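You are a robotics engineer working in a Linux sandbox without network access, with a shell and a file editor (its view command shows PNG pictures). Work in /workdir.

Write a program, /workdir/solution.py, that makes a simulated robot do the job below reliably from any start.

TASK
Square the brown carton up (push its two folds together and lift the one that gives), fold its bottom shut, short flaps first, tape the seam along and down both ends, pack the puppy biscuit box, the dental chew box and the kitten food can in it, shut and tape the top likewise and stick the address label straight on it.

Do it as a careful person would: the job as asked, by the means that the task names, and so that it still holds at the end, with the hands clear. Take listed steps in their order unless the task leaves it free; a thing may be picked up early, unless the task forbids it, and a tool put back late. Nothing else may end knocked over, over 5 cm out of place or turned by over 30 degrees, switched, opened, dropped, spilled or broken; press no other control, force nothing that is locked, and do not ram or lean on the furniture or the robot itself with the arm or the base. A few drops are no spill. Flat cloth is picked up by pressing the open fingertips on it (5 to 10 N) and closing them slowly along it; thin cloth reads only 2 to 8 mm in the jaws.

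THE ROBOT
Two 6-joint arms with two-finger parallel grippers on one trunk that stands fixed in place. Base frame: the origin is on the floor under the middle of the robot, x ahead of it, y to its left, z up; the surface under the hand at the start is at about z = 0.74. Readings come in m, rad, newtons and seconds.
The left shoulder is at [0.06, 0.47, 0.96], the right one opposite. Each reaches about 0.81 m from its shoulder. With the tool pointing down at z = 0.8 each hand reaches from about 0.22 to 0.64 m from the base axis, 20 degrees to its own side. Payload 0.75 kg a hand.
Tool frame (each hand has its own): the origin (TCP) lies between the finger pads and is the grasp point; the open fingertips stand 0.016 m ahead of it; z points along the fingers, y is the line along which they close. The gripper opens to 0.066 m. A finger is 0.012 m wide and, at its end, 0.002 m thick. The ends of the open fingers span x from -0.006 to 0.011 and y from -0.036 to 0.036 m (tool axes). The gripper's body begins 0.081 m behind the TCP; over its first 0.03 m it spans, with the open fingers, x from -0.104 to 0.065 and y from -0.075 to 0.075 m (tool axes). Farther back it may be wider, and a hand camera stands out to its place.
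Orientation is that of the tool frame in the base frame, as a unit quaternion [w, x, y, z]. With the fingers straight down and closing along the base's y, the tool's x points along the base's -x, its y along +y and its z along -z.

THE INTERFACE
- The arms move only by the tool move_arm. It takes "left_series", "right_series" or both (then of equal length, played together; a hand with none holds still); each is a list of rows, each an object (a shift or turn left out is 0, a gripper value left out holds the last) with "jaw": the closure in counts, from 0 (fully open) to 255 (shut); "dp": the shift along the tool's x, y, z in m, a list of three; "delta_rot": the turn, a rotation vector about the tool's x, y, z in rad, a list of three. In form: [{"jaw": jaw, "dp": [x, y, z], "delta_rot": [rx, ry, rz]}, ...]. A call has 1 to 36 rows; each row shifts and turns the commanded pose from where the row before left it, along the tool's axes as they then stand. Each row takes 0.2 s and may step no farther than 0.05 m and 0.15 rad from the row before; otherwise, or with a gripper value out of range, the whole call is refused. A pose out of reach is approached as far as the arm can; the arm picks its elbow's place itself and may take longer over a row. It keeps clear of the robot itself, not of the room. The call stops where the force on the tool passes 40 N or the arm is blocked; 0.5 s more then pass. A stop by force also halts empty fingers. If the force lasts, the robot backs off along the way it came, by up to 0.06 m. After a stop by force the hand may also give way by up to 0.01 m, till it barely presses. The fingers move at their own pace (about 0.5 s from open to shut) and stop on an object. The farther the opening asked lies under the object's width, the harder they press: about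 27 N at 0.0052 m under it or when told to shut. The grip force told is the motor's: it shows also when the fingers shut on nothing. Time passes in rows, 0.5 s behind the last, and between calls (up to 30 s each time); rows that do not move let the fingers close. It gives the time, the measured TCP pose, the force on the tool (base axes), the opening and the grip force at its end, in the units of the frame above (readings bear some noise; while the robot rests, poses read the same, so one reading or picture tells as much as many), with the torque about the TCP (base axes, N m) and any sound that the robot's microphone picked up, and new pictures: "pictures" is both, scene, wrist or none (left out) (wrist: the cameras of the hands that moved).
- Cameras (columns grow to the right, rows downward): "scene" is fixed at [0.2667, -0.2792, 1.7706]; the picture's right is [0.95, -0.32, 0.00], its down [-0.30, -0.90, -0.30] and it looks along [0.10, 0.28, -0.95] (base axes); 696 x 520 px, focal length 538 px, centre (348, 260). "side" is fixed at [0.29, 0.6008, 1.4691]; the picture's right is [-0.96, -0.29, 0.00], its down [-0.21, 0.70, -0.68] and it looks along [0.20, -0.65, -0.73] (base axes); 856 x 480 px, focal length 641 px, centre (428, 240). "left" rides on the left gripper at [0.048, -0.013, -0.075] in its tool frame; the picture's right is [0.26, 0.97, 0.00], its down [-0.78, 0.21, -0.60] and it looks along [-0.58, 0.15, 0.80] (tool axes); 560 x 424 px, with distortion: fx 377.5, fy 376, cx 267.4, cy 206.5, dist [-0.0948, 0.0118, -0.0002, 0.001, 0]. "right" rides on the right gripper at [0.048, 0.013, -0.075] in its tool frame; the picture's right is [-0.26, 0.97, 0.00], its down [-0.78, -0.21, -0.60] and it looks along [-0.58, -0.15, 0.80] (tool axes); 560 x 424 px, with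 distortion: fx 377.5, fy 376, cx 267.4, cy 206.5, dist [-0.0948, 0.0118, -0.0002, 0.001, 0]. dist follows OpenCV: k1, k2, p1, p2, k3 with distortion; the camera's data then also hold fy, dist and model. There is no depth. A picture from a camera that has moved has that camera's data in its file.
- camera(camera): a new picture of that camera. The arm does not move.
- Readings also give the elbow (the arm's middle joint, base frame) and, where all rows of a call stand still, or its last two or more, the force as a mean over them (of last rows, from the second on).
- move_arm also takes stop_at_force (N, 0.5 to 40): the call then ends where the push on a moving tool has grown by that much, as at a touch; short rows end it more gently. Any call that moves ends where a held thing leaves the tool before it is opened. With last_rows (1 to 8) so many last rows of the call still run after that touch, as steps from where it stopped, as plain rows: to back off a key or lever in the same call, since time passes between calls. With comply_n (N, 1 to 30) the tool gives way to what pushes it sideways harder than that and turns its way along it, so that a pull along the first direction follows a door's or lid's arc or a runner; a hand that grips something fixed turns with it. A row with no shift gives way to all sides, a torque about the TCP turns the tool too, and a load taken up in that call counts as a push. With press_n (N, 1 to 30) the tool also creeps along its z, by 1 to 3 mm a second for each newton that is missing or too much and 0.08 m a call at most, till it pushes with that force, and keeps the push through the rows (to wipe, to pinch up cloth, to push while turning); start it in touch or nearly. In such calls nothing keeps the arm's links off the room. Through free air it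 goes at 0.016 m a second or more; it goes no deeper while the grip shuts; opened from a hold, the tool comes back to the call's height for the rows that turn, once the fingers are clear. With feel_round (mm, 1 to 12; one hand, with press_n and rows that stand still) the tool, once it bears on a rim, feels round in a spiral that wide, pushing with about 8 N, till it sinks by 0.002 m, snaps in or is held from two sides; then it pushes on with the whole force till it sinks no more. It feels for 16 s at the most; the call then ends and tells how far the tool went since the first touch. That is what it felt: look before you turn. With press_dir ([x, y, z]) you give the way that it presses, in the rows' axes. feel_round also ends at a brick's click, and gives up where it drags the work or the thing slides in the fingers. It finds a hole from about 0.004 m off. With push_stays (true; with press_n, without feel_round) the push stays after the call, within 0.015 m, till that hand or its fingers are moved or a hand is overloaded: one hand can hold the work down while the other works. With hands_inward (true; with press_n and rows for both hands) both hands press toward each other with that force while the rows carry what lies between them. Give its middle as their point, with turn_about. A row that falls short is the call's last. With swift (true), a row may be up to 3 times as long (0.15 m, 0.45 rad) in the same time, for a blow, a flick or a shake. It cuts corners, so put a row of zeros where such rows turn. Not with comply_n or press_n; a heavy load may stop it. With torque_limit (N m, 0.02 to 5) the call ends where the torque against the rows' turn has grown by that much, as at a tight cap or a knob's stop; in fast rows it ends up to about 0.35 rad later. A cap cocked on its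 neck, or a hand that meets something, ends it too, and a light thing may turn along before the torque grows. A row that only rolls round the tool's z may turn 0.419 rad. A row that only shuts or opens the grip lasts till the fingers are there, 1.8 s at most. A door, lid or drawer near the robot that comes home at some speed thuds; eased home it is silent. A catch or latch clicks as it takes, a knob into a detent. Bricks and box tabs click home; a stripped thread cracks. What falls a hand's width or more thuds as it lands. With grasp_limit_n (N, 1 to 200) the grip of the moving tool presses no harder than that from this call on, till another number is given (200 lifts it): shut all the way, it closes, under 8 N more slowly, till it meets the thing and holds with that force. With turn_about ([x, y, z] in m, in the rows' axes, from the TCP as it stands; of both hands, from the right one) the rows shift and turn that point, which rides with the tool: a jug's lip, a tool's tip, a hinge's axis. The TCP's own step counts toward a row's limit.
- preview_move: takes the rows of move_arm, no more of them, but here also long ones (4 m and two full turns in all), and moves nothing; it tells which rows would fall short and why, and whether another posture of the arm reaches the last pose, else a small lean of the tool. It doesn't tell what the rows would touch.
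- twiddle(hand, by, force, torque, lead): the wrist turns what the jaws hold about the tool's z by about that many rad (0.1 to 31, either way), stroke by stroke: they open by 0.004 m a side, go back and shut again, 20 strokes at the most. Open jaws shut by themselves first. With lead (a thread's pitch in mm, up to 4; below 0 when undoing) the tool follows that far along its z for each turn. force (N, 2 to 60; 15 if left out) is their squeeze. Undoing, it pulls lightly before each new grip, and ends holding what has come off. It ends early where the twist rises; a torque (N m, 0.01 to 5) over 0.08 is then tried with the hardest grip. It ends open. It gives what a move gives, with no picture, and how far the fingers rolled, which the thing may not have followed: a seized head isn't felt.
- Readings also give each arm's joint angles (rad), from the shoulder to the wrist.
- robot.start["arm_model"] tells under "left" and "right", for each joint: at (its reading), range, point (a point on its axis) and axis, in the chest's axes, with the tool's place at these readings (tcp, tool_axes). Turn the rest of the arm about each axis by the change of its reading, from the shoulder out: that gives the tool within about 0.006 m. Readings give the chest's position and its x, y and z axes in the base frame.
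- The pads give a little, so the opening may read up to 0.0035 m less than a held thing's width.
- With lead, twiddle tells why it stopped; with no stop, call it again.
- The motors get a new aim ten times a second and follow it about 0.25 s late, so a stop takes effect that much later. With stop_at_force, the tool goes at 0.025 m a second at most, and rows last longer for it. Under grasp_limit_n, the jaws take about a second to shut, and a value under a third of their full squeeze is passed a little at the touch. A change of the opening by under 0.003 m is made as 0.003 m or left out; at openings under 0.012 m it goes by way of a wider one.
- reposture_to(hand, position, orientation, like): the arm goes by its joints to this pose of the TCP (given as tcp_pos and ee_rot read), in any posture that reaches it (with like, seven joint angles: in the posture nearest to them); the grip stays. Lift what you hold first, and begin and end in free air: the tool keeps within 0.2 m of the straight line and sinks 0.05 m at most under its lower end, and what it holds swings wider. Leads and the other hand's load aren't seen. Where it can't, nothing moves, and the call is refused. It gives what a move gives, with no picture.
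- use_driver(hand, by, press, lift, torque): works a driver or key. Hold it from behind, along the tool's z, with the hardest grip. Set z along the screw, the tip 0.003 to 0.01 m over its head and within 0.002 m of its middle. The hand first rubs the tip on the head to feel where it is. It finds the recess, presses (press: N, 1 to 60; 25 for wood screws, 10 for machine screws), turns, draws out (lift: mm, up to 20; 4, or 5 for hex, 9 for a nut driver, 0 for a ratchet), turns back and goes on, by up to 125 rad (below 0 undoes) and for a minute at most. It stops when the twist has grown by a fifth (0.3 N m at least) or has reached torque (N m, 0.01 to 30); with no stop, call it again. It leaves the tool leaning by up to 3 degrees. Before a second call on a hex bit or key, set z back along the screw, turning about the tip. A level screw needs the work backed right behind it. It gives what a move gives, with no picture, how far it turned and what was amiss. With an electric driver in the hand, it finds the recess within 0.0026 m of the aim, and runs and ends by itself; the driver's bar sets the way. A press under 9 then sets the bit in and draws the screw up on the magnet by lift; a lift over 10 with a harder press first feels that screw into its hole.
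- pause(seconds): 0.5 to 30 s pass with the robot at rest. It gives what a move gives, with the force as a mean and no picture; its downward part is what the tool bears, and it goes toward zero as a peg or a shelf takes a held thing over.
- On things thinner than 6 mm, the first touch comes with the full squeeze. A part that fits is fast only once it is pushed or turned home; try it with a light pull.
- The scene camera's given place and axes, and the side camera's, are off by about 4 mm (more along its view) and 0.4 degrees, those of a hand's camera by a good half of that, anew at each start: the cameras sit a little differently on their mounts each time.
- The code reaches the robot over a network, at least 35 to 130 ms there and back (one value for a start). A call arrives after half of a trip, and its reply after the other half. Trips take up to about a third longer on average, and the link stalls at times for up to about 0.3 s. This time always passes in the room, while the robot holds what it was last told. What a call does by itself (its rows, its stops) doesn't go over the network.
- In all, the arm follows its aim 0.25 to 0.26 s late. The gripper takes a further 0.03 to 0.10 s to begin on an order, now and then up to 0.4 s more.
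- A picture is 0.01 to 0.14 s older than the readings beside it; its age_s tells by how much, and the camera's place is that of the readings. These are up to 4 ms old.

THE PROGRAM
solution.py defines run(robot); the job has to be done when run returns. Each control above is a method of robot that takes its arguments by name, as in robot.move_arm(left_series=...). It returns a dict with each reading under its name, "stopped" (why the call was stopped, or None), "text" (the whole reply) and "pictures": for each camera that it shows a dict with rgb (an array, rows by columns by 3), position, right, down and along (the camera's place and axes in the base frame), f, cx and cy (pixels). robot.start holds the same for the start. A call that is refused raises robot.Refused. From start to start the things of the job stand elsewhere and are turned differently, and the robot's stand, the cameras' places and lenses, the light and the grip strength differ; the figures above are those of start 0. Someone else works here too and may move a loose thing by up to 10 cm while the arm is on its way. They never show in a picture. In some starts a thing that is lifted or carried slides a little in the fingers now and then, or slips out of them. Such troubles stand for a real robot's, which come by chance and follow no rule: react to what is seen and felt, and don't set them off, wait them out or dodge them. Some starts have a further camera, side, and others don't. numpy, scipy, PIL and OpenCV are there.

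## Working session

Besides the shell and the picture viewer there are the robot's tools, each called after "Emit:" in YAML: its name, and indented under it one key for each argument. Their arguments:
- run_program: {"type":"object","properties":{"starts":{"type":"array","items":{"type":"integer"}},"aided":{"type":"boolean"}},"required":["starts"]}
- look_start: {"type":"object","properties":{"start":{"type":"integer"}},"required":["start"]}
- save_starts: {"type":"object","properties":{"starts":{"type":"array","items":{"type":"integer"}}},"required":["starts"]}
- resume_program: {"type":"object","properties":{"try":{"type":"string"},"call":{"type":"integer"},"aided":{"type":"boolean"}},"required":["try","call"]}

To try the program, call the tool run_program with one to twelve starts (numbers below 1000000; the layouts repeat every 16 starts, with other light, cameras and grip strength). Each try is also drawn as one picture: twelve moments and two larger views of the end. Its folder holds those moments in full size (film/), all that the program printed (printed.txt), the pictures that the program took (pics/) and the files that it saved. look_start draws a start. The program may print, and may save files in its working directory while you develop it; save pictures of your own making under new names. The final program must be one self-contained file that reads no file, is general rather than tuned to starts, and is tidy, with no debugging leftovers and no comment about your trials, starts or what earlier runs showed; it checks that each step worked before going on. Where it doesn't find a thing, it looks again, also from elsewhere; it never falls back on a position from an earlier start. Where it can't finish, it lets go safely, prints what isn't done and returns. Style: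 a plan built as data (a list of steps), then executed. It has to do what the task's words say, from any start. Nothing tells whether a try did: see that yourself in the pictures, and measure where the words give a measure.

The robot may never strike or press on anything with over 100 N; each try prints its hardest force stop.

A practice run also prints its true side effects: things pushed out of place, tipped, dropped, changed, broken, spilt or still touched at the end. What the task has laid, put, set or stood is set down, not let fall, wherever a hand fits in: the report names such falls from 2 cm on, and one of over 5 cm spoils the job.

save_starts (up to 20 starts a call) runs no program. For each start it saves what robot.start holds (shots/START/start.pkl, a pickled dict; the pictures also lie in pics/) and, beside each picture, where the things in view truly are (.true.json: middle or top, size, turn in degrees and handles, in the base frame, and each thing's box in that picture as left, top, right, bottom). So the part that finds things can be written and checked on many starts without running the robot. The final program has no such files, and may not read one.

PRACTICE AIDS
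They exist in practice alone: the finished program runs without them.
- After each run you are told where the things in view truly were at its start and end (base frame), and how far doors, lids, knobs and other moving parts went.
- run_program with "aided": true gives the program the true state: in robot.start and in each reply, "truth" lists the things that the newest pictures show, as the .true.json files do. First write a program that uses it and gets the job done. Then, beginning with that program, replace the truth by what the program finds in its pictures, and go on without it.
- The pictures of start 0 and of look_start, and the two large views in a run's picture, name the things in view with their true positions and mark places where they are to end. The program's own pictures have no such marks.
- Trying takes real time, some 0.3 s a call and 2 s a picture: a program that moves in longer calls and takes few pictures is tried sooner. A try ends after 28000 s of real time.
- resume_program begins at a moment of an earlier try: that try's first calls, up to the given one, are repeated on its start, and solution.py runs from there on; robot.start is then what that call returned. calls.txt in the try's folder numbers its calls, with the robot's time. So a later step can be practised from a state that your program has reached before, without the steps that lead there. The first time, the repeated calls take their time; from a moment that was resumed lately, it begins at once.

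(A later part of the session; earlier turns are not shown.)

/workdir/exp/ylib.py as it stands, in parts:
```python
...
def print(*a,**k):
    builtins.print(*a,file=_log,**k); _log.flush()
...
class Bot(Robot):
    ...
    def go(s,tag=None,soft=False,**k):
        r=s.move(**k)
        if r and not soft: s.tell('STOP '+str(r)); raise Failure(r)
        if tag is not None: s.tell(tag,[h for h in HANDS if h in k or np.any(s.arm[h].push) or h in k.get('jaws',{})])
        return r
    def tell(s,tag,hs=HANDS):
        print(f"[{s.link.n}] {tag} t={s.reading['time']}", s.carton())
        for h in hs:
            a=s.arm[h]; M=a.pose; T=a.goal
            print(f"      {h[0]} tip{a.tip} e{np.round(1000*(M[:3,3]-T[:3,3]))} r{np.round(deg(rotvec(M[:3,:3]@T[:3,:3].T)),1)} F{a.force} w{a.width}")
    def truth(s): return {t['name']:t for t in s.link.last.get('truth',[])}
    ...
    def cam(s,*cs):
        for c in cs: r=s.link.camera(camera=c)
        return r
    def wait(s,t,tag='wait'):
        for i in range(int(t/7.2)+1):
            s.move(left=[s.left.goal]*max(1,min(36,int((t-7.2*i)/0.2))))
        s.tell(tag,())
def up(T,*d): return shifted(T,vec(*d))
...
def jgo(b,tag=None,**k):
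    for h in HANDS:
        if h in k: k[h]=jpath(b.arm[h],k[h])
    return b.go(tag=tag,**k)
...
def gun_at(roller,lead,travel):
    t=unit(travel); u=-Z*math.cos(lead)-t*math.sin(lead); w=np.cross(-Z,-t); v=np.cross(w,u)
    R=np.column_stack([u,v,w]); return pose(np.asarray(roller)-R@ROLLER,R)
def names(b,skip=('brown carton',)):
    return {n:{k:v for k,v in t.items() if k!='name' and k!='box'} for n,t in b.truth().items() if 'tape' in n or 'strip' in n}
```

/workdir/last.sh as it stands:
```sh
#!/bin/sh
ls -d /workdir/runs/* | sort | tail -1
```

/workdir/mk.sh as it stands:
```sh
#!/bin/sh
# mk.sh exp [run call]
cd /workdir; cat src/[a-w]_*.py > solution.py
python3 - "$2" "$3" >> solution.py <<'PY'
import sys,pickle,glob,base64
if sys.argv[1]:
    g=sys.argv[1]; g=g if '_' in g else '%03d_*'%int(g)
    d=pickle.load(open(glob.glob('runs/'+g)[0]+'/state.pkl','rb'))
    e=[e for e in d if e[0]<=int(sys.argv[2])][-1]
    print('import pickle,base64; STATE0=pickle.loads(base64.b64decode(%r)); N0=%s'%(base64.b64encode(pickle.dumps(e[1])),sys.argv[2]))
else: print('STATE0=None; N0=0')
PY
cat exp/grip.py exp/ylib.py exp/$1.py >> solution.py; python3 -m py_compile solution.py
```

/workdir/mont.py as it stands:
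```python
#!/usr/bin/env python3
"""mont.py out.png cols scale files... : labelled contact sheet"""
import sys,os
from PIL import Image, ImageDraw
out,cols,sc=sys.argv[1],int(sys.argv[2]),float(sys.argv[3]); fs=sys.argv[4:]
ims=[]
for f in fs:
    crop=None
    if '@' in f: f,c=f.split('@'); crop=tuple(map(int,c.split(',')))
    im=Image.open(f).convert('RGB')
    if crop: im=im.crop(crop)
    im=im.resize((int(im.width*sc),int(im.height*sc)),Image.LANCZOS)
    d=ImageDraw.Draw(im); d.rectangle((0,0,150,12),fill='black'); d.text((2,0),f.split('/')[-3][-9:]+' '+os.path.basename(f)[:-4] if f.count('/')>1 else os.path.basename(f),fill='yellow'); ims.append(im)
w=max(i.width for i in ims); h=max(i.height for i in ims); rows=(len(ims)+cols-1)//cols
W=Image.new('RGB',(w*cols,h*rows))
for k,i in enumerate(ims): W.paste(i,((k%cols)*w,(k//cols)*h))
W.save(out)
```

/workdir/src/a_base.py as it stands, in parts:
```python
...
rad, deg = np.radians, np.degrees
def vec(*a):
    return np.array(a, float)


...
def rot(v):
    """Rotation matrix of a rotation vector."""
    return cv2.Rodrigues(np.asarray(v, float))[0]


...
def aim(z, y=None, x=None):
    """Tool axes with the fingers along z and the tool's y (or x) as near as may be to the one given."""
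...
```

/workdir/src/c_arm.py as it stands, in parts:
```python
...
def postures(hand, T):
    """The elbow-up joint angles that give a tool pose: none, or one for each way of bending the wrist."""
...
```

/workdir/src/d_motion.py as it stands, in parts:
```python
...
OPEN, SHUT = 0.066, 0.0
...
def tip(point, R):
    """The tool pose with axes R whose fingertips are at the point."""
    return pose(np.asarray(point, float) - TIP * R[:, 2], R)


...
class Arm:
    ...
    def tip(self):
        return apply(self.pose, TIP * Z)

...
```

View /workdir/v/m.png

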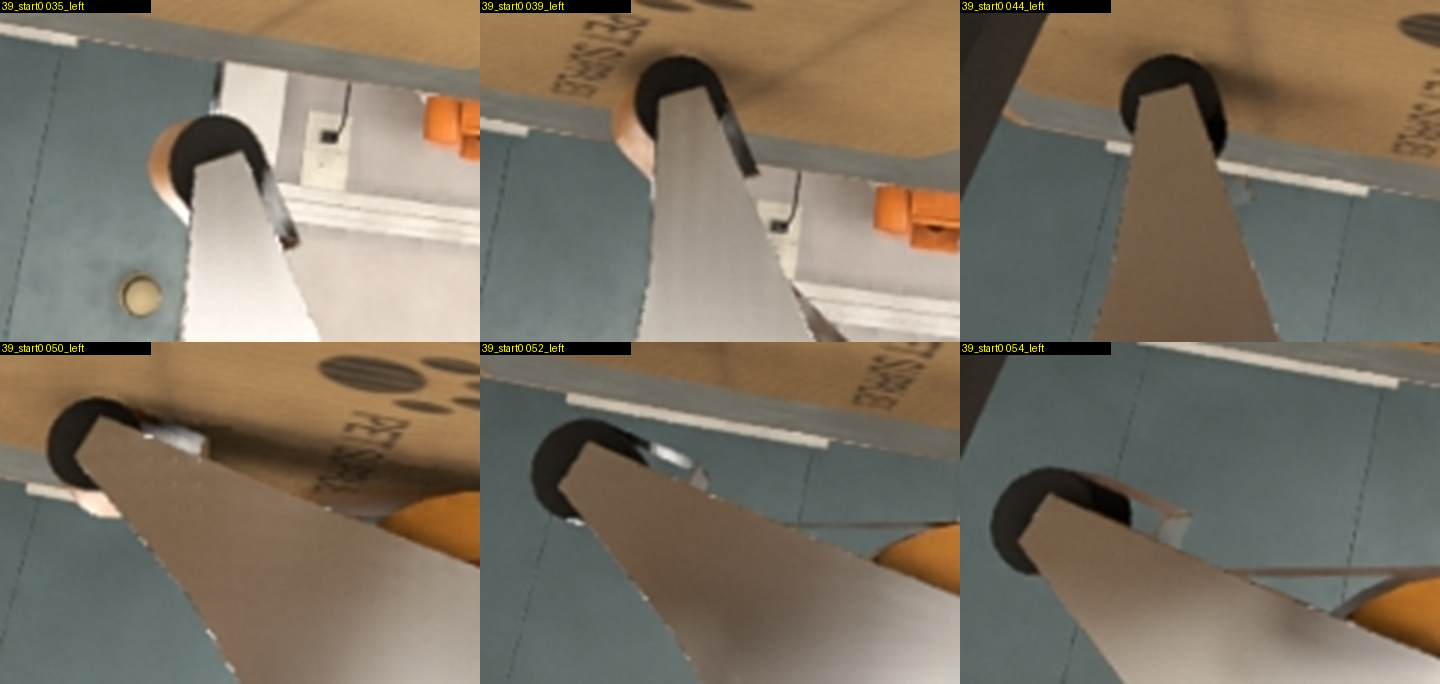

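```bash
cd /workdir; cat > exp/e34.py <<'E'
def main(b):
    H=b.mem['H']
    g=lambda x,z,l: gun_at([x,-0.30,z],rad(l),-X)@H
    z=0.751+0.0125
    b.go('press',right=g(0.49,z,10),push={'right':[0,0,-14]}); b.wait(1.0)
    for x in (0.46,0.43,0.40):
        b.go('drag',right=g(x,z,10),speed=0.005); print(b.reading['right_moment'])
    b.cam('left','scene'); print(names(b))
    b.go('lift',right=g(0.39,z+0.02,10),push={'right':[0,0,0]},speed=0.004); b.cam('left')
    b.go('lift',right=g(0.35,z+0.04,10),speed=0.004); b.cam('left');print(names(b))
E
./mk.sh e34 39 30
```

```text
(no output)
```

Emit:
resume_program:
  try: "runs/039_start0"
  call: 30
  aided: true

```text
start 0: the program ran to its end; ended at 66 s after 11 calls; force stops 0; side effects: wj carton left is still touched; wj gun is still touched; picture: runs/040_start0/film.png
truly, at the start (base frame, m): brown carton middle [0.46, -0.113, 0.742], turned -90.0 degrees; puppy biscuit box middle [0.445, 0.137, 0.759], turned -86.0 degrees; brown carton inside top [0.415, -0.113, 0.828], turned -90.0 degrees; dental chew box middle [0.316, 0.192, 0.756], turned 68.0 degrees; kitten food can middle [0.369, 0.095, 0.759], turned -88.0 degrees; address label middle [0.575, 0.147, 0.815], turned -90.0 degrees; brown carton left bottom flap middle [0.37, -0.077, 0.749], turned to 0.0 degrees (shut 90.0, open 0.0); brown carton front bottom flap middle [0.366, -0.113, 0.742], turned to 0.0 degrees (shut 90.0, open 0.0); brown carton left wall middle [0.46, -0.077, 0.749], turned to 2.0 degrees (shut 90.0, open 0.0); orange ball middle [0.327, 0.301, 0.762], turned -90.0 degrees; brown carton back bottom flap middle [0.366, -0.282, 0.752], turned to 0.0 degrees (shut 90.0, open 0.0); blue ball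 middle [0.389, 0.301, 0.762], turned -90.0 degrees; brown carton back wall middle [0.46, -0.282, 0.752], turned to 178.0 degrees (shut 90.0, open 0.0); brown carton left top flap middle [0.55, -0.077, 0.749], turned to 0.0 degrees (shut 90.0, open 0.0); brown carton front top flap middle [0.554, -0.113, 0.742], turned to 0.0 degrees (shut 90.0, open 0.0); thumb nut middle [0.47, 0.27, 0.747], turned -90.0 degrees
truly, at the end (base frame, m): brown carton middle [0.461, -0.114, 0.742], turned -90.0 degrees; puppy biscuit box middle [0.445, 0.137, 0.759], turned -86.0 degrees; brown carton inside top [0.416, -0.114, 0.828], turned -90.0 degrees; dental chew box middle [0.316, 0.192, 0.756], turned 68.0 degrees; kitten food can middle [0.369, 0.095, 0.759], turned -88.0 degrees; address label middle [0.575, 0.147, 0.815], turned -90.0 degrees; brown carton left wall middle [0.461, -0.079, 0.749], turned to 2.0 degrees (shut 90.0, open 0.0); red tape gun middle [0.371, -0.298, 0.955], turned -4.0 degrees; brown carton left bottom flap middle [0.371, -0.078, 0.749], turned to 0.0 degrees (shut 90.0, open 0.0); brown carton left top flap middle [0.551, -0.079, 0.749], turned to 0.0 degrees (shut 90.0, open 0.0); brown carton front bottom flap middle [0.367, -0.114, 0.742], turned to 0.0 degrees (shut 90.0, open 0.0); brown carton front top flap middle [0.555, -0.114, 0.742], turned to 0.0 degrees (shut 90.0, open 0.0); brown carton back wall middle [0.46, -0.284, 0.752], turned to 178.0 degrees (shut 90.0, open 0.0); brown carton back bottom flap middle [0.366, -0.283, 0.751], turned to 0.4 degrees (shut 90.0, open 0.0); brown carton back top flap middle [0.554, -0.284, 0.752], turned to 0.0 degrees (shut 90.0, open 0.0); label feeder middle [0.601, 0.147, 0.777], turned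 -90.0 degrees
truly, parts that move: brown carton left bottom flap turns from 90 (shut) to 0 (open) degrees: 0 at the start, 0 to 0 on the way, 0 at the end; brown carton front bottom flap turns from 90 (shut) to 0 (open) degrees: 0 at the start, 0 to 0 on the way, 0 at the end; brown carton left wall turns from 90 (shut) to 0 (open) degrees: 2 at the start, 2 to 2 on the way, 2 at the end; brown carton back bottom flap turns from 90 (shut) to 0 (open) degrees: 0 at the start, 0 to 0.4 on the way, 0.4 at the end; brown carton back wall turns from 90 (shut) to 0 (open) degrees: 178 at the start, 178 to 178 on the way, 178 at the end; brown carton left top flap turns from 90 (shut) to 0 (open) degrees: 0 at the start, 0 to 0 on the way, 0 at the end; brown carton front top flap turns from 90 (shut) to 0 (open) degrees: 0 at the start, 0 to 0 on the way, 0 at the end; brown carton back top flap turns from 90 (shut) to 0 (open) degrees: 0 at the start, 0 to 0 on the way, 0 at the end
```

```bash
cd /workdir; d=$(./last.sh); grep -v " l tip" $d/log.txt; ./mont.py v/m.png 2 1 $(ls $d/pics/*.png | grep -v /000_ | tail -4)
```

```text
[31] press t=52.9 C[0.461, -0.114, 0.742] yaw-90.0 tilt0 bw=178.0 lw=2.0 
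      r tip[ 0.488 -0.271  0.948] e[0. 2. 1.] r[ 0.6 -0.1 -0.3] F[ 1.4 -0.6 17.2] w0.0218
[32] wait t=54.6 C[0.461, -0.114, 0.742] yaw-90.0 tilt0 bw=178.0 lw=2.0 
[33] drag t=56.4 C[0.461, -0.114, 0.742] yaw-90.0 tilt0 bw=178.0 lw=2.0 
      r tip[ 0.458 -0.274  0.948] e[-1. -1.  0.] r[-0.5 -0.8  0.2] F[ 4.  -1.   6.8] w0.0218
[0.07, -0.09, 0.0]
[34] drag t=58.2 C[0.461, -0.114, 0.742] yaw-90.0 tilt0 bw=178.0 lw=2.0 
      r tip[ 0.427 -0.274  0.947] e[-1. -1.  0.] r[-0.6 -0.7  0.2] F[2.8 0.6 6.2] w0.0218
[0.09, -0.02, 0.03]
[35] drag t=60.1 C[0.461, -0.114, 0.742] yaw-90.0 tilt0 bw=178.0 lw=2.0 
      r tip[ 0.397 -0.274  0.947] e[-1. -1. -0.] r[-0.7 -0.7  0.1] F[ 3.8 -0.8  6.8] w0.0218
[0.05, -0.05, 0.05]
{'red tape gun': {'centre': [0.42, -0.301, 0.913], 'size': [0.307, 0.125, 0.058], 'yaw': -9.0, 'tilt': 88, 'foot_top_z': [0.751, 1.076], 'handles': [[0.387, -0.299, 1.003]]}}
[38] lift t=62.2 C[0.461, -0.114, 0.742] yaw-90.0 tilt0 bw=178.0 lw=2.0 
      r tip[ 0.386 -0.272  0.967] e[-2.  1. -0.] r[-0.  -0.2  0.1] F[ 2.1  0.4 -5.4] w0.0218
[40] lift t=65.3 C[0.461, -0.114, 0.742] yaw-90.0 tilt0 bw=178.0 lw=2.0 
      r tip[ 0.348 -0.272  0.989] e[0. 1. 1.] r[ 0.2 -0.5 -0. ] F[ 3.5 -0.2 -4.6] w0.0218
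{'red tape gun': {'centre': [0.371, -0.298, 0.955], 'size': [0.307, 0.125, 0.058], 'yaw': -4.0, 'tilt': 89, 'foot_top_z': [0.793, 1.117], 'handles': [[0.338, -0.297, 1.044]]}}
```

View /workdir/v/m.png

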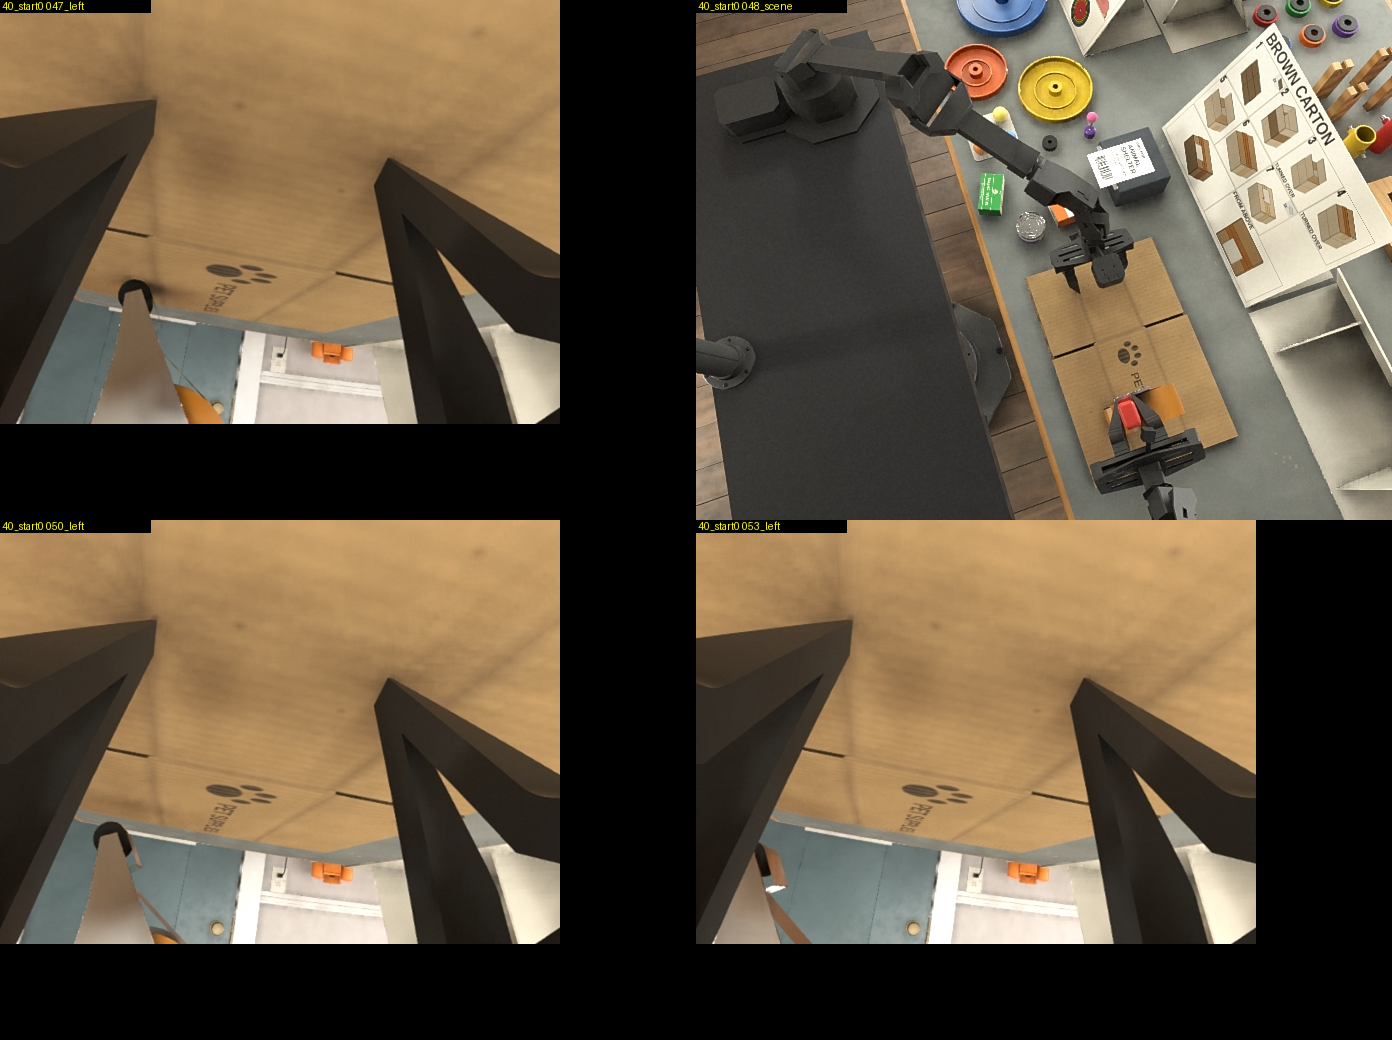

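```bash
cd /workdir; cat > exp/e35.py <<'E'
def main(b):
    H=b.mem['H']
    L=b.left.goal
    b.go(left=[up(L,0,0,0.02),up(L,0,0.045,0.02),up(L,0,0.045,0)],push={'left':[0,0,0]},speed=0.015); b.go(push={'left':[0,0,-8]})
    def stroke(p0,p1,t,l,tag):
        g=lambda p,dz: gun_at(vec(*p)+vec(0,0,0.0125+dz),rad(l),t)@H
        b.go(right=g(p0,0.04),speed=0.025); b.go(right=g(p0,0),speed=0.008); b.go(tag+' press',push={'right':[0,0,-13]})
        b.go(tag,right=g(p1,0),speed=0.006)
        b.go(tag+' lift',right=g(p1,0.04),push={'right':[0,0,0]},speed=0.008); b.cam('scene')
    stroke((0.49,-0.115,0.749),(0.36,-0.115,0.749),-X,20,'A')
    stroke((0.38,-0.115,0.749),(0.49,-0.115,0.749),-X,20,'C')
    stroke((0.57,-0.39,0.751),(0.57,-0.22,0.751),Y,20,'B')
    b.go(right=up(b.right.goal,-0.1,-0.15,0.05)); b.cam('scene','side')
E
./mk.sh e35 40 40
```

```text
(no output)
```

Emit:
resume_program:
  try: "runs/040_start0"
  call: 40
  aided: true

```text
start 0: the program ran to its end; ended at 109 s after 23 calls; force stops 0; side effects: wj carton left is still touched; wj gun is still touched; picture: runs/041_start0/film.png
truly, at the start (base frame, m): brown carton middle [0.46, -0.113, 0.742], turned -90.0 degrees; puppy biscuit box middle [0.445, 0.137, 0.759], turned -86.0 degrees; brown carton inside top [0.415, -0.113, 0.828], turned -90.0 degrees; dental chew box middle [0.316, 0.192, 0.756], turned 68.0 degrees; kitten food can middle [0.369, 0.095, 0.759], turned -88.0 degrees; address label middle [0.575, 0.147, 0.815], turned -90.0 degrees; brown carton left bottom flap middle [0.37, -0.077, 0.749], turned to 0.0 degrees (shut 90.0, open 0.0); brown carton front bottom flap middle [0.366, -0.113, 0.742], turned to 0.0 degrees (shut 90.0,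 open 0.0); brown carton left wall middle [0.46, -0.077, 0.749], turned to 2.0 degrees (shut 90.0, open 0.0); orange ball middle [0.327, 0.301, 0.762], turned -90.0 degrees; brown carton back bottom flap middle [0.366, -0.282, 0.752], turned to 0.0 degrees (shut 90.0, open 0.0); blue ball middle [0.389, 0.301, 0.762], turned -90.0 degrees; brown carton back wall middle [0.46, -0.282, 0.752], turned to 178.0 degrees (shut 90.0, open 0.0); brown carton left top flap middle [0.55, -0.077, 0.749], turned to 0.0 degrees (shut 90.0, open 0.0); brown carton front top flap middle [0.554, -0.113, 0.742], turned to 0.0 degrees (shut 90.0, open 0.0); thumb nut middle [0.47, 0.27, 0.747], turned -90.0 degrees
truly, at the end (base frame, m): brown carton middle [0.461, -0.115, 0.742], turned -90.0 degrees; puppy biscuit box middle [0.445, 0.137, 0.759], turned -86.0 degrees; brown carton inside top [0.416, -0.114, 0.828], turned -90.0 degrees; dental chew box middle [0.316, 0.192, 0.756], turned 68.0 degrees; kitten food can middle [0.369, 0.095, 0.759], turned -88.0 degrees; address label middle [0.575, 0.147, 0.815], turned -90.0 degrees; red tape gun middle [0.458, -0.366, 1.018], turned -145.0 degrees; brown carton left wall middle [0.461, -0.08, 0.749], turned to 2.0 degrees (shut 90.0, open 0.0); brown carton left bottom flap middle [0.371, -0.079, 0.748], turned to 0.2 degrees (shut 90.0, open 0.0); brown carton left top flap middle [0.551, -0.08, 0.748], turned to 0.0 degrees (shut 90.0, open 0.0); brown carton front bottom flap middle [0.367, -0.114, 0.742], turned to 0.0 degrees (shut 90.0, open 0.0); brown carton front top flap middle [0.555, -0.116, 0.742], turned to 0.0 degrees (shut 90.0, open 0.0); label feeder middle [0.601, 0.147, 0.777], turned -90.0 degrees; brown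 carton back wall middle [0.46, -0.285, 0.752], turned to 178.0 degrees (shut 90.0, open 0.0); thumb nut middle [0.47, 0.27, 0.747], turned -90.0 degrees; brown carton back bottom flap middle [0.366, -0.284, 0.751], turned to 0.4 degrees (shut 90.0, open 0.0)
truly, parts that move: brown carton left bottom flap turns from 90 (shut) to 0 (open) degrees: 0 at the start, 0 to 0.3 on the way, 0.2 at the end; brown carton front bottom flap turns from 90 (shut) to 0 (open) degrees: 0 at the start, 0 to 0 on the way, 0 at the end; brown carton left wall turns from 90 (shut) to 0 (open) degrees: 2 at the start, 2 to 2 on the way, 2 at the end; brown carton back bottom flap turns from 90 (shut) to 0 (open) degrees: 0 at the start, 0 to 0.4 on the way, 0.4 at the end; brown carton back wall turns from 90 (shut) to 0 (open) degrees: 178 at the start, 178 to 178 on the way, 178 at the end; brown carton left top flap turns from 90 (shut) to 0 (open) degrees: 0 at the start, 0 to 0 on the way, 0 at the end; brown carton front top flap turns from 90 (shut) to 0 (open) degrees: 0 at the start, 0 to 0 on the way, 0 at the end; brown carton back top flap turns from 90 (shut) to 0 (open) degrees: 0 at the start, 0 to 0.4 on the way, 0.4 at the end
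```

```bash
cd /workdir; d=$(./last.sh); grep -v " l tip" $d/log.txt; ./mont.py v/m.png 4 1.2 $(ls $d/pics/*scene.png | grep -v /000_ | tail -4 | sed 's/$/@300,200,580,520/')
```

```text
[45] A press t=74.0 C[0.46, -0.114, 0.742] yaw-90.0 tilt0 bw=178.0 lw=2.0 
      r tip[ 0.452 -0.083  0.942] e[-4.  5. -1.] r[ 0.3 -0.5  1. ] F[ 0.2  2.  14.4] w0.0218
[46] A t=79.1 C[0.461, -0.114, 0.742] yaw-90.0 tilt0 bw=178.0 lw=2.0 
      r tip[ 0.326 -0.092  0.94 ] e[-0. -4. -2.] r[-0.7 -1.2  0.4] F[3.3 1.4 6.1] w0.0218
[47] A lift t=80.7 C[0.461, -0.114, 0.742] yaw-90.0 tilt0 bw=178.0 lw=2.0 
      r tip[ 0.327 -0.087  0.987] e[1. 1. 4.] r[ 0.3 -0.4  0.2] F[ 0.  -0.1 -6.6] w0.0218
[51] C press t=84.8 C[0.461, -0.114, 0.742] yaw-90.0 tilt0 bw=178.0 lw=2.0 
      r tip[ 0.346 -0.087  0.942] e[-0.  1. -0.] r[ 0.1 -0.6  0.5] F[ 0.1  1.  15.2] w0.0218
[52] C t=89.2 C[0.461, -0.114, 0.742] yaw-90.0 tilt0 bw=178.0 lw=2.0 
      r tip[ 0.45  -0.079  0.941] e[-6.  8. -1.] r[ 0.6 -0.   0.8] F[-4.3  0.3 11.7] w0.0218
[53] C lift t=90.8 C[0.461, -0.114, 0.742] yaw-90.0 tilt0 bw=178.0 lw=2.0 
      r tip[ 0.459 -0.089  0.989] e[ 2. -1.  6.] r[ 0.5 -0.7 -0.4] F[-0.2  0.  -6. ] w0.0218
[57] B press t=97.8 C[0.461, -0.115, 0.742] yaw-90.0 tilt0 bw=178.0 lw=2.0 
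      r tip[ 0.593 -0.359  0.926] e[ -3.  -3. -18.] r[-1.1  2.3  0.1] F[ 0.1 -0.6 -0.7] w0.0218
[58] B t=104.3 C[0.461, -0.115, 0.742] yaw-90.0 tilt0 bw=178.0 lw=2.0 
      r tip[ 0.592 -0.191  0.916] e[ -5.  -5. -27.] r[-1.4  2.9 -0.3] F[-3.4 -2.7 -0.4] w0.0218
[59] B lift t=105.9 C[0.461, -0.115, 0.742] yaw-90.0 tilt0 bw=178.0 lw=2.0 
      r tip[ 0.597 -0.186  0.989] e[-0.  0.  5.] r[ 0.4 -0.4  0.2] F[-0.2  0.8 -6.2] w0.0218
```

View /workdir/v/m.png

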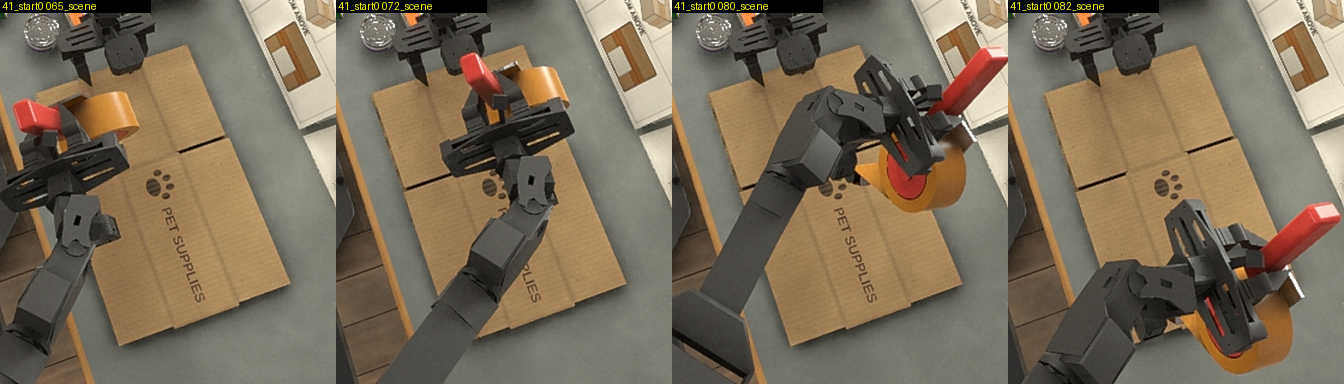

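```bash
cd /workdir; tail -8 runs/036_start0/log.txt; cat > exp/e36.py <<'E'
def main(b):
    b.tell('start')
    c=vec(0.471,-0.197,0.826)
    RL=aim([0.25,-1,-0.75],x=[0,0,-1])
    def Rr(a,p):  # a: turn about y, p: pitch about tip line
        R=aim([0,math.cos(p),-math.sin(p)],x=-Z); return rot(Y*a)@R
    def both(c,a,d=0):
        return tip(c+Y*(0.12+d),RL), tip(c-Y*(0.12+d),Rr(a,rad(30)))
    l,r=both(c,0,0.03)
    b.go(left=up(b.left.goal,0,0.02,0.1),right=up(b.right.goal,0,-0.02,0.08))
    print(b.left.q,b.right.q,postures('right',r),postures('left',l))
    jgo(b,'pre',left=up(l,0,0,0.1),right=up(r,0,-0.03,0.12),jaws={'left':0,'right':OPEN})
    b.go('near',left=l,right=r); b.cam('side')
    l,r=both(c,0); b.go('touch',left=l,right=r,speed=0.006)
    b.go('squeeze',push={'left':-6*Y,'right':6*Y})
    P=[both(c+vec(-0.03*s,0.03*s,0.09*min(1,s*2.5+0.1)),rad(90)*max(0,s-0.1)/0.9) for s in np.linspace(0.1,1,10)]
    b.go('45',left=[p[0] for p in P[:5]],right=[p[1] for p in P[:5]],speed=0.01,turn=0.06); b.cam('side')
    b.go('90',left=[p[0] for p in P[5:]],right=[p[1] for p in P[5:]],speed=0.01,turn=0.06); b.cam('side')
    c=c+vec(-0.03,0.03,0); c[2]=0.876
    l,r=both(c,rad(90)); b.go('down',left=l,right=r,speed=0.006)
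    b.go('relax',push={'left':0*Y,'right':0*Y},soft=True)
    l,r=both(c,rad(90),0.03); print(b.go('off',left=l,right=r,speed=0.008,soft=True)); print(b.go('off',left=l,right=r,speed=0.008,soft=True)); b.cam('side','scene')
E
./mk.sh e36 36 34
```

```text
[28] back 65 t=63.9 C[0.471, -0.197, 0.742] yaw-90.0 tilt0 bw=87.4 
      r tip[ 0.44  -0.388  0.899] e[ 0.  0. -0.] r[-0.3  0.4  0.1] F[-2.5  1.1  0.4] w0.0
[29] back 55 t=65.8 C[0.471, -0.197, 0.742] yaw-90.0 tilt0 bw=87.4 
      r tip[ 0.441 -0.414  0.885] e[ 1. -1.  1.] r[-0.3 -0.1  0.2] F[-3.   0.7  1. ] w0.0
[30] away t=67.0 C[0.471, -0.197, 0.742] yaw-90.0 tilt0 
      r tip[ 0.439 -0.465  0.937] e[-1. -1.  2.] r[-0.1 -0.1 -0.2] F[-0.3 -0.2 -1.3] w0.0
[31] wait t=72.7 C[0.471, -0.197, 0.742] yaw-90.0 tilt0 
[34] wait t=94.4 C[0.471, -0.197, 0.742] yaw-90.0 tilt0 
```

Emit:
resume_program:
  try: "runs/036_start0"
  call: 34
  aided: true

```text
start 0: the program ran to its end; ended at 121 s after 16 calls; force stops 0; side effects: none; picture: runs/042_start0/film.png
truly, at the start (base frame, m): brown carton middle [0.46, -0.113, 0.742], turned -90.0 degrees; puppy biscuit box middle [0.445, 0.137, 0.759], turned -86.0 degrees; brown carton inside top [0.415, -0.113, 0.828], turned -90.0 degrees; dental chew box middle [0.316, 0.192, 0.756], turned 68.0 degrees; kitten food can middle [0.369, 0.095, 0.759], turned -88.0 degrees; address label middle [0.575, 0.147, 0.815], turned -90.0 degrees; brown carton left bottom flap middle [0.37, -0.077, 0.749], turned to 0.0 degrees (shut 90.0, open 0.0); brown carton front bottom flap middle [0.366, -0.113, 0.742], turned to 0.0 degrees (shut 90.0, open 0.0); brown carton left wall middle [0.46, -0.077, 0.749], turned to 2.0 degrees (shut 90.0, open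 0.0); orange ball middle [0.327, 0.301, 0.762], turned -90.0 degrees; brown carton back bottom flap middle [0.366, -0.282, 0.752], turned to 0.0 degrees (shut 90.0, open 0.0); blue ball middle [0.389, 0.301, 0.762], turned -90.0 degrees; brown carton back wall middle [0.46, -0.282, 0.752], turned to 178.0 degrees (shut 90.0, open 0.0); brown carton left top flap middle [0.55, -0.077, 0.749], turned to 0.0 degrees (shut 90.0, open 0.0); brown carton front top flap middle [0.554, -0.113, 0.742], turned to 0.0 degrees (shut 90.0, open 0.0); thumb nut middle [0.47, 0.27, 0.747], turned -90.0 degrees
truly, at the end (base frame, m): brown carton middle [0.46, -0.127, 0.742], turned -85.0 degrees; puppy biscuit box middle [0.434, 0.099, 0.759], turned -87.0 degrees; dental chew box middle [0.316, 0.192, 0.756], turned 68.0 degrees; kitten food can middle [0.369, 0.095, 0.759], turned -88.0 degrees; address label middle [0.575, 0.147, 0.815], turned -90.0 degrees; brown carton left wall middle [0.452, -0.035, 0.824], turned to 69.7 degrees (shut 90.0, open 0.0); brown carton right wall middle [0.475, -0.278, 0.823], turned to 69.7 degrees (shut 90.0, open 0.0); brown carton right bottom flap middle [0.385, -0.286, 0.823], turned to -0.0 degrees (shut 90.0, open 0.0); brown carton left bottom flap middle [0.362, -0.044, 0.824], turned to 0.0 degrees (shut 90.0, open 0.0); brown carton left top flap middle [0.541, -0.027, 0.824], turned to -0.0 degrees (shut 90.0, open 0.0); brown carton right top flap middle [0.564, -0.269, 0.823], turned to 0.0 degrees (shut 90.0, open 0.0); brown carton back wall middle [0.466, -0.186, 0.905], turned to 110.3 degrees (shut 90.0, open 0.0); brown carton back bottom flap middle [0.373, -0.195, 0.905], turned to 0.1 degrees (shut 90.0, open 0.0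); brown carton back top flap middle [0.559, -0.177, 0.905], turned to 0.2 degrees (shut 90.0, open 0.0); brown carton front bottom flap middle [0.367, -0.136, 0.742], turned to 0.9 degrees (shut 90.0, open 0.0); red tape gun middle [0.474, -0.515, 0.769], turned 5.0 degrees
truly, parts that move: brown carton left bottom flap turns from 90 (shut) to 0 (open) degrees: 0 at the start, 0 to 0 on the way, 0 at the end; brown carton front bottom flap turns from 90 (shut) to 0 (open) degrees: 0 at the start, 0 to 1.2 on the way, 0.9 at the end; brown carton left wall turns from 90 (shut) to 0 (open) degrees: 2 at the start, 2 to 92.6 on the way, 69.7 at the end; brown carton back bottom flap turns from 90 (shut) to 0 (open) degrees: 0 at the start, 0 to 0.2 on the way, 0.1 at the end; brown carton back wall turns from 90 (shut) to 0 (open) degrees: 178 at the start, 85.5 to 178 on the way, 110.3 at the end; brown carton left top flap turns from 90 (shut) to 0 (open) degrees: 0 at the start, 0 to 0 on the way, -0 at the end; brown carton front top flap turns from 90 (shut) to 0 (open) degrees: 0 at the start, 0 to 0.3 on the way, 0.3 at the end; brown carton right wall turns from 90 (shut) to 0 (open) degrees: 94.5 at the start, 69.7 to 94.5 on the way, 69.7 at the end
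```

```bash
cd /workdir; d=$(./last.sh); cat $d/log.txt; ./mont.py v/m.png 3 0.55 $(ls $d/pics/*.png | grep -v /000_ | tail -5) v/card.png
```

```text
[34] start t=94.4 C[0.471, -0.197, 0.742] yaw-90.0 tilt0 rw=92.6 
      l tip[0.439 0.191 0.947] e[-1.  2.  4.] r[-0.  -0.4 -0.3] F[ 0.1  0.2 -0.5] w0.0
      r tip[ 0.441 -0.467  0.941] e[ 1. -3.  7.] r[-0.5 -0.8 -0.2] F[ 0.2 -0.3 -0.7] w0.0
[-0.288  0.137  1.601 -0.769  1.252 -0.093] [-0.412  0.219  1.597  0.709  1.674 -0.466] [array([-0.154,  0.634,  1.822,  1.115,  1.263, -2.426]), array([-0.154,  0.634,  1.822, -2.027, -1.263,  0.716])] [array([-0.756,  0.814,  1.357, -1.343,  0.464,  1.678]), array([-0.756,  0.814,  1.357,  1.798, -0.464, -1.464])]
[36] pre t=102.5 C[0.471, -0.197, 0.742] yaw-90.0 tilt0 bw=87.4 lw=92.6 rw=92.6 
      l tip[ 0.471 -0.047  0.927] e[ 0. -0.  1.] r[-0.2 -0.   0.1] F[-1.6  1.4  0.6] w0.0
      r tip[ 0.471 -0.378  0.946] e[ 0. -1. -0.] r[-0.3 -0.1 -0. ] F[ 0.1 -1.1  1.8] w0.0655
[37] near t=104.4 C[0.471, -0.197, 0.742] yaw-90.0 tilt0 bw=87.4 lw=92.6 rw=92.6 
      l tip[ 0.472 -0.047  0.826] e[ 1. -0. -0.] r[-0.  -0.3 -0.1] F[-1.   0.8  0.4] w0.0
      r tip[ 0.471 -0.348  0.826] e[-0. -1.  0.] r[-0.5  0.1  0. ] F[ 1.1 -0.4  2.1] w0.0655
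[39] touch t=106.2 C[0.471, -0.197, 0.742] yaw-91.0 tilt0 bw=91.5 lw=88.5 rw=88.5 
      l tip[ 0.474 -0.073  0.824] e[ 3.  4. -2.] r[ 0.3 -0.1  0. ] F[-3.5  5.7  2.2] w0.0
      r tip[ 0.473 -0.322  0.827] e[ 2. -5.  1.] r[-0.5 -0.3 -0.3] F[ 3.2 -3.4 -2.8] w0.0655
[40] squeeze t=107.2 C[0.47, -0.197, 0.742] yaw-91.0 tilt0 bw=91.5 lw=88.5 rw=88.5 
      l tip[ 0.475 -0.073  0.823] e[ 4.  4. -2.] r[0.4 0.2 0.5] F[-1.8 10.7  0.9] w0.0
      r tip[ 0.472 -0.322  0.827] e[ 1. -4.  1.] r[-0.4 -0.1 -0.6] F[ 1.6 -7.7 -1.9] w0.0655
[41] 45 t=111.2 C[0.464, -0.137, 0.742] yaw-83.0 tilt0 bw=101.8 lw=78.2 rw=78.2 
      l tip[ 0.44  -0.076  0.923] e[-16. -14.   7.] r[-0.9 -0.2 -1.7] F[ 4.4 -4.4 -0.9] w0.0
      r tip[ 0.452 -0.291  0.916] e[-4. 11.  0.] r[ 0.2 -0.1  1.2] F[-3.4  0.6 -0.1] w0.0655
[43] 90 t=114.9 C[0.46, -0.136, 0.742] yaw-84.0 tilt0 bw=96.7 lw=83.3 rw=83.3 
      l tip[ 0.424 -0.06   0.923] e[-16. -13.   7.] r[-0.8 -0.2 -1.8] F[ 2.9 -4.2 -1.1] w0.0
      r tip[ 0.439 -0.277  0.916] e[-2. 10.  0.] r[-0.3 -0.6  1.3] F[-0.3  0.1  0.8] w0.0655
[45] down t=117.1 C[0.46, -0.136, 0.742] yaw-84.0 tilt0 bw=101.7 lw=78.3 rw=78.3 
      l tip[ 0.433 -0.068  0.921] e[ -9. -21.  44.] r[-4.2 -2.3 -1.1] F[ 0.4  0.  18.2] w0.0
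      r tip[ 0.439 -0.283  0.882] e[-1.  4.  5.] r[ 0.6 -0.5  0.8] F[-5.7 -6.  10.3] w0.066
[46] relax t=118.2 C[0.46, -0.127, 0.742] yaw-85.0 tilt0 bw=110.1 lw=69.9 rw=69.9 
[47] off t=119.6 C[0.46, -0.127, 0.742] yaw-85.0 tilt0 bw=110.3 lw=69.7 rw=69.7 
      l tip[ 0.442 -0.017  0.879] e[1. 0. 3.] r[-0.4 -0.1  0.1] F[ 3. -3. -2.] w0.0
      r tip[ 0.442 -0.318  0.875] e[ 1. -1. -1.] r[-0.1 -0.1 -0.2] F[-3.7  0.2  1.6] w0.0655
None
[48] off t=120.5 C[0.46, -0.127, 0.742] yaw-85.0 tilt0 bw=110.3 lw=69.7 rw=69.7 
      l tip[ 0.441 -0.016  0.878] e[0. 1. 2.] r[-0.3  0.1  0. ] F[ 2.2 -3.6 -2. ] w0.0
      r tip[ 0.442 -0.318  0.875] e[ 1. -1. -1.] r[-0.1 -0.1 -0.1] F[-2.7  0.   2.5] w0.0655
None
```

View /workdir/v/m.png

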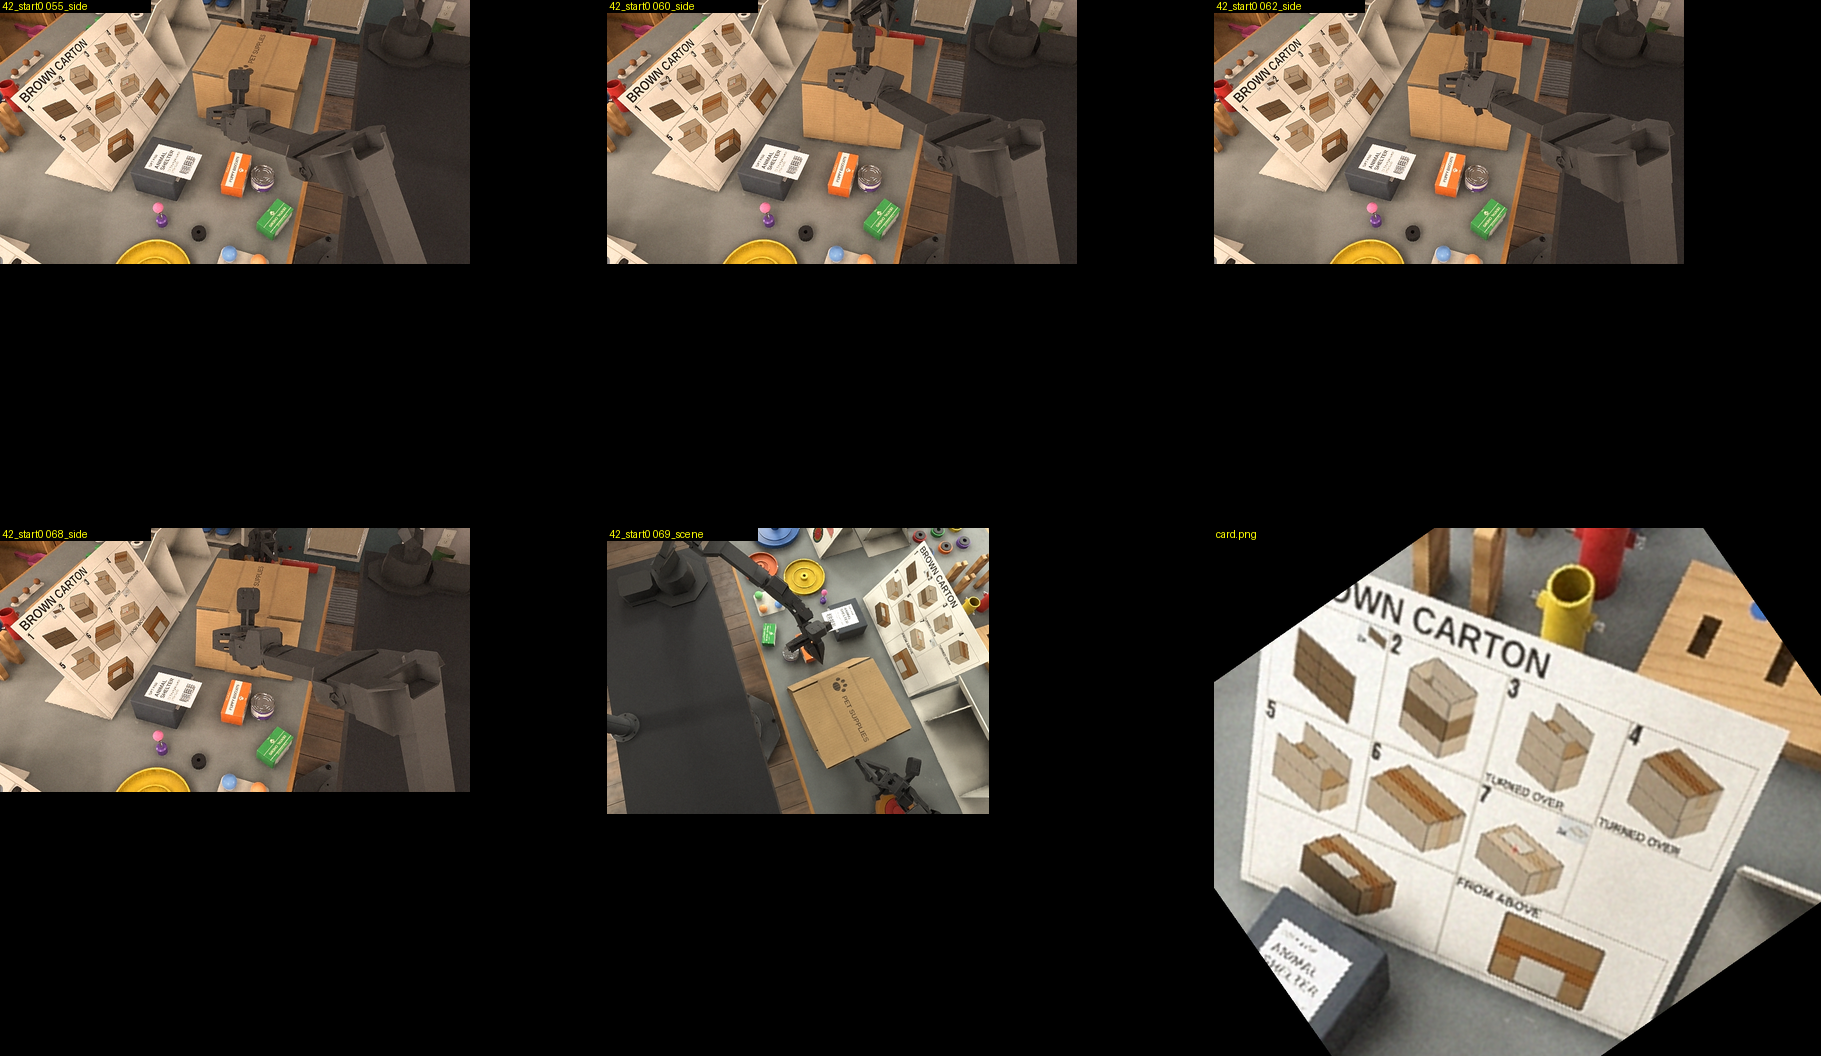

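```bash
cd /workdir; cat > exp/e37.py <<'E'
def main(b):
    for i in range(6):
        b.go('up',left=up(b.left.goal,0,0,0.006),right=up(b.right.goal,0,0,0.006),speed=0.003)
        T=b.truth(); print({n[13:]:T[n]['centre'] for n in T if 'wall' in n})
    b.cam('left','right')
E
./mk.sh e37 42 40
```

```text
(no output)
```

Emit:
resume_program:
  try: "runs/042_start0"
  call: 40
  aided: true

```text
start 0: the program ran to its end; ended at 114 s after 8 calls; force stops 0; side effects: wj carton right is still touched; wj carton left is still touched; picture: runs/043_start0/film.png
truly, at the start (base frame, m): brown carton middle [0.46, -0.113, 0.742], turned -90.0 degrees; puppy biscuit box middle [0.445, 0.137, 0.759], turned -86.0 degrees; brown carton inside top [0.415, -0.113, 0.828], turned -90.0 degrees; dental chew box middle [0.316, 0.192, 0.756], turned 68.0 degrees; kitten food can middle [0.369, 0.095, 0.759], turned -88.0 degrees; address label middle [0.575, 0.147, 0.815], turned -90.0 degrees; brown carton left bottom flap middle [0.37, -0.077, 0.749], turned to 0.0 degrees (shut 90.0, open 0.0); brown carton front bottom flap middle [0.366, -0.113, 0.742], turned to 0.0 degrees (shut 90.0, open 0.0); brown carton left wall middle [0.46, -0.077, 0.749], turned to 2.0 degrees (shut 90.0, open 0.0); orange ball middle [0.327, 0.301, 0.762], turned -90.0 degrees; brown carton back bottom flap middle [0.366, -0.282, 0.752], turned to 0.0 degrees (shut 90.0, open 0.0); blue ball middle [0.389, 0.301, 0.762], turned -90.0 degrees; brown carton back wall middle [0.46, -0.282, 0.752], turned to 178.0 degrees (shut 90.0, open 0.0); brown carton left top flap middle [0.55, -0.077, 0.749], turned to 0.0 degrees (shut 90.0, open 0.0); brown carton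 front top flap middle [0.554, -0.113, 0.742], turned to 0.0 degrees (shut 90.0, open 0.0); thumb nut middle [0.47, 0.27, 0.747], turned -90.0 degrees
truly, at the end (base frame, m): brown carton middle [0.47, -0.19, 0.743], turned -91.0 degrees; puppy biscuit box middle [0.434, 0.099, 0.759], turned -87.0 degrees; dental chew box middle [0.316, 0.192, 0.756], turned 68.0 degrees; kitten food can middle [0.369, 0.095, 0.759], turned -88.0 degrees; address label middle [0.575, 0.147, 0.815], turned -90.0 degrees; brown carton right wall middle [0.468, -0.319, 0.83], turned to 84.7 degrees (shut 90.0, open 0.0); brown carton left wall middle [0.472, -0.075, 0.829], turned to 84.7 degrees (shut 90.0, open 0.0); brown carton right top flap middle [0.558, -0.32, 0.83], turned to 0.0 degrees (shut 90.0, open 0.0); brown carton right bottom flap middle [0.378, -0.317, 0.83], turned to -0.0 degrees (shut 90.0, open 0.0); brown carton left top flap middle [0.562, -0.076, 0.829], turned to -0.0 degrees (shut 90.0, open 0.0); brown carton left bottom flap middle [0.382, -0.074, 0.829], turned to 0.0 degrees (shut 90.0, open 0.0); brown carton back wall middle [0.47, -0.204, 0.916], turned to 95.3 degrees (shut 90.0, open 0.0); brown carton back top flap middle [0.564, -0.206, 0.916], turned to 0.1 degrees (shut 90.0, open 0.0); brown carton back bottom flap middle [0.376, -0.203, 0.916], turned to 0.1 degrees (shut 90.0, open 0.0); red tape gun middle [0.474, -0.515, 0.769], turned 5.0 degrees; brown carton front bottom flap middle [0.376, -0.188, 0.743], turned to 1.2 degrees (shut 90.0, open 0.0)
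truly, parts that move: brown carton left bottom flap turns from 90 (shut) to 0 (open) degrees: 0 at the start, 0 to 0 on the way, 0 at the end; brown carton front bottom flap turns from 90 (shut) to 0 (open) degrees: 0 at the start, 0 to 1.2 on the way, 1.2 at the end; brown carton left wall turns from 90 (shut) to 0 (open) degrees: 2 at the start, 2 to 92.6 on the way, 84.7 at the end; brown carton back bottom flap turns from 90 (shut) to 0 (open) degrees: 0 at the start, 0 to 0.1 on the way, 0.1 at the end; brown carton back wall turns from 90 (shut) to 0 (open) degrees: 178 at the start, 87.4 to 178 on the way, 95.3 at the end; brown carton left top flap turns from 90 (shut) to 0 (open) degrees: 0 at the start, 0 to 0 on the way, -0 at the end; brown carton front top flap turns from 90 (shut) to 0 (open) degrees: 0 at the start, 0 to 0 on the way, 0 at the end; brown carton right wall turns from 90 (shut) to 0 (open) degrees: 92.6 at the start, 84.7 to 92.6 on the way, 84.7 at the end
```

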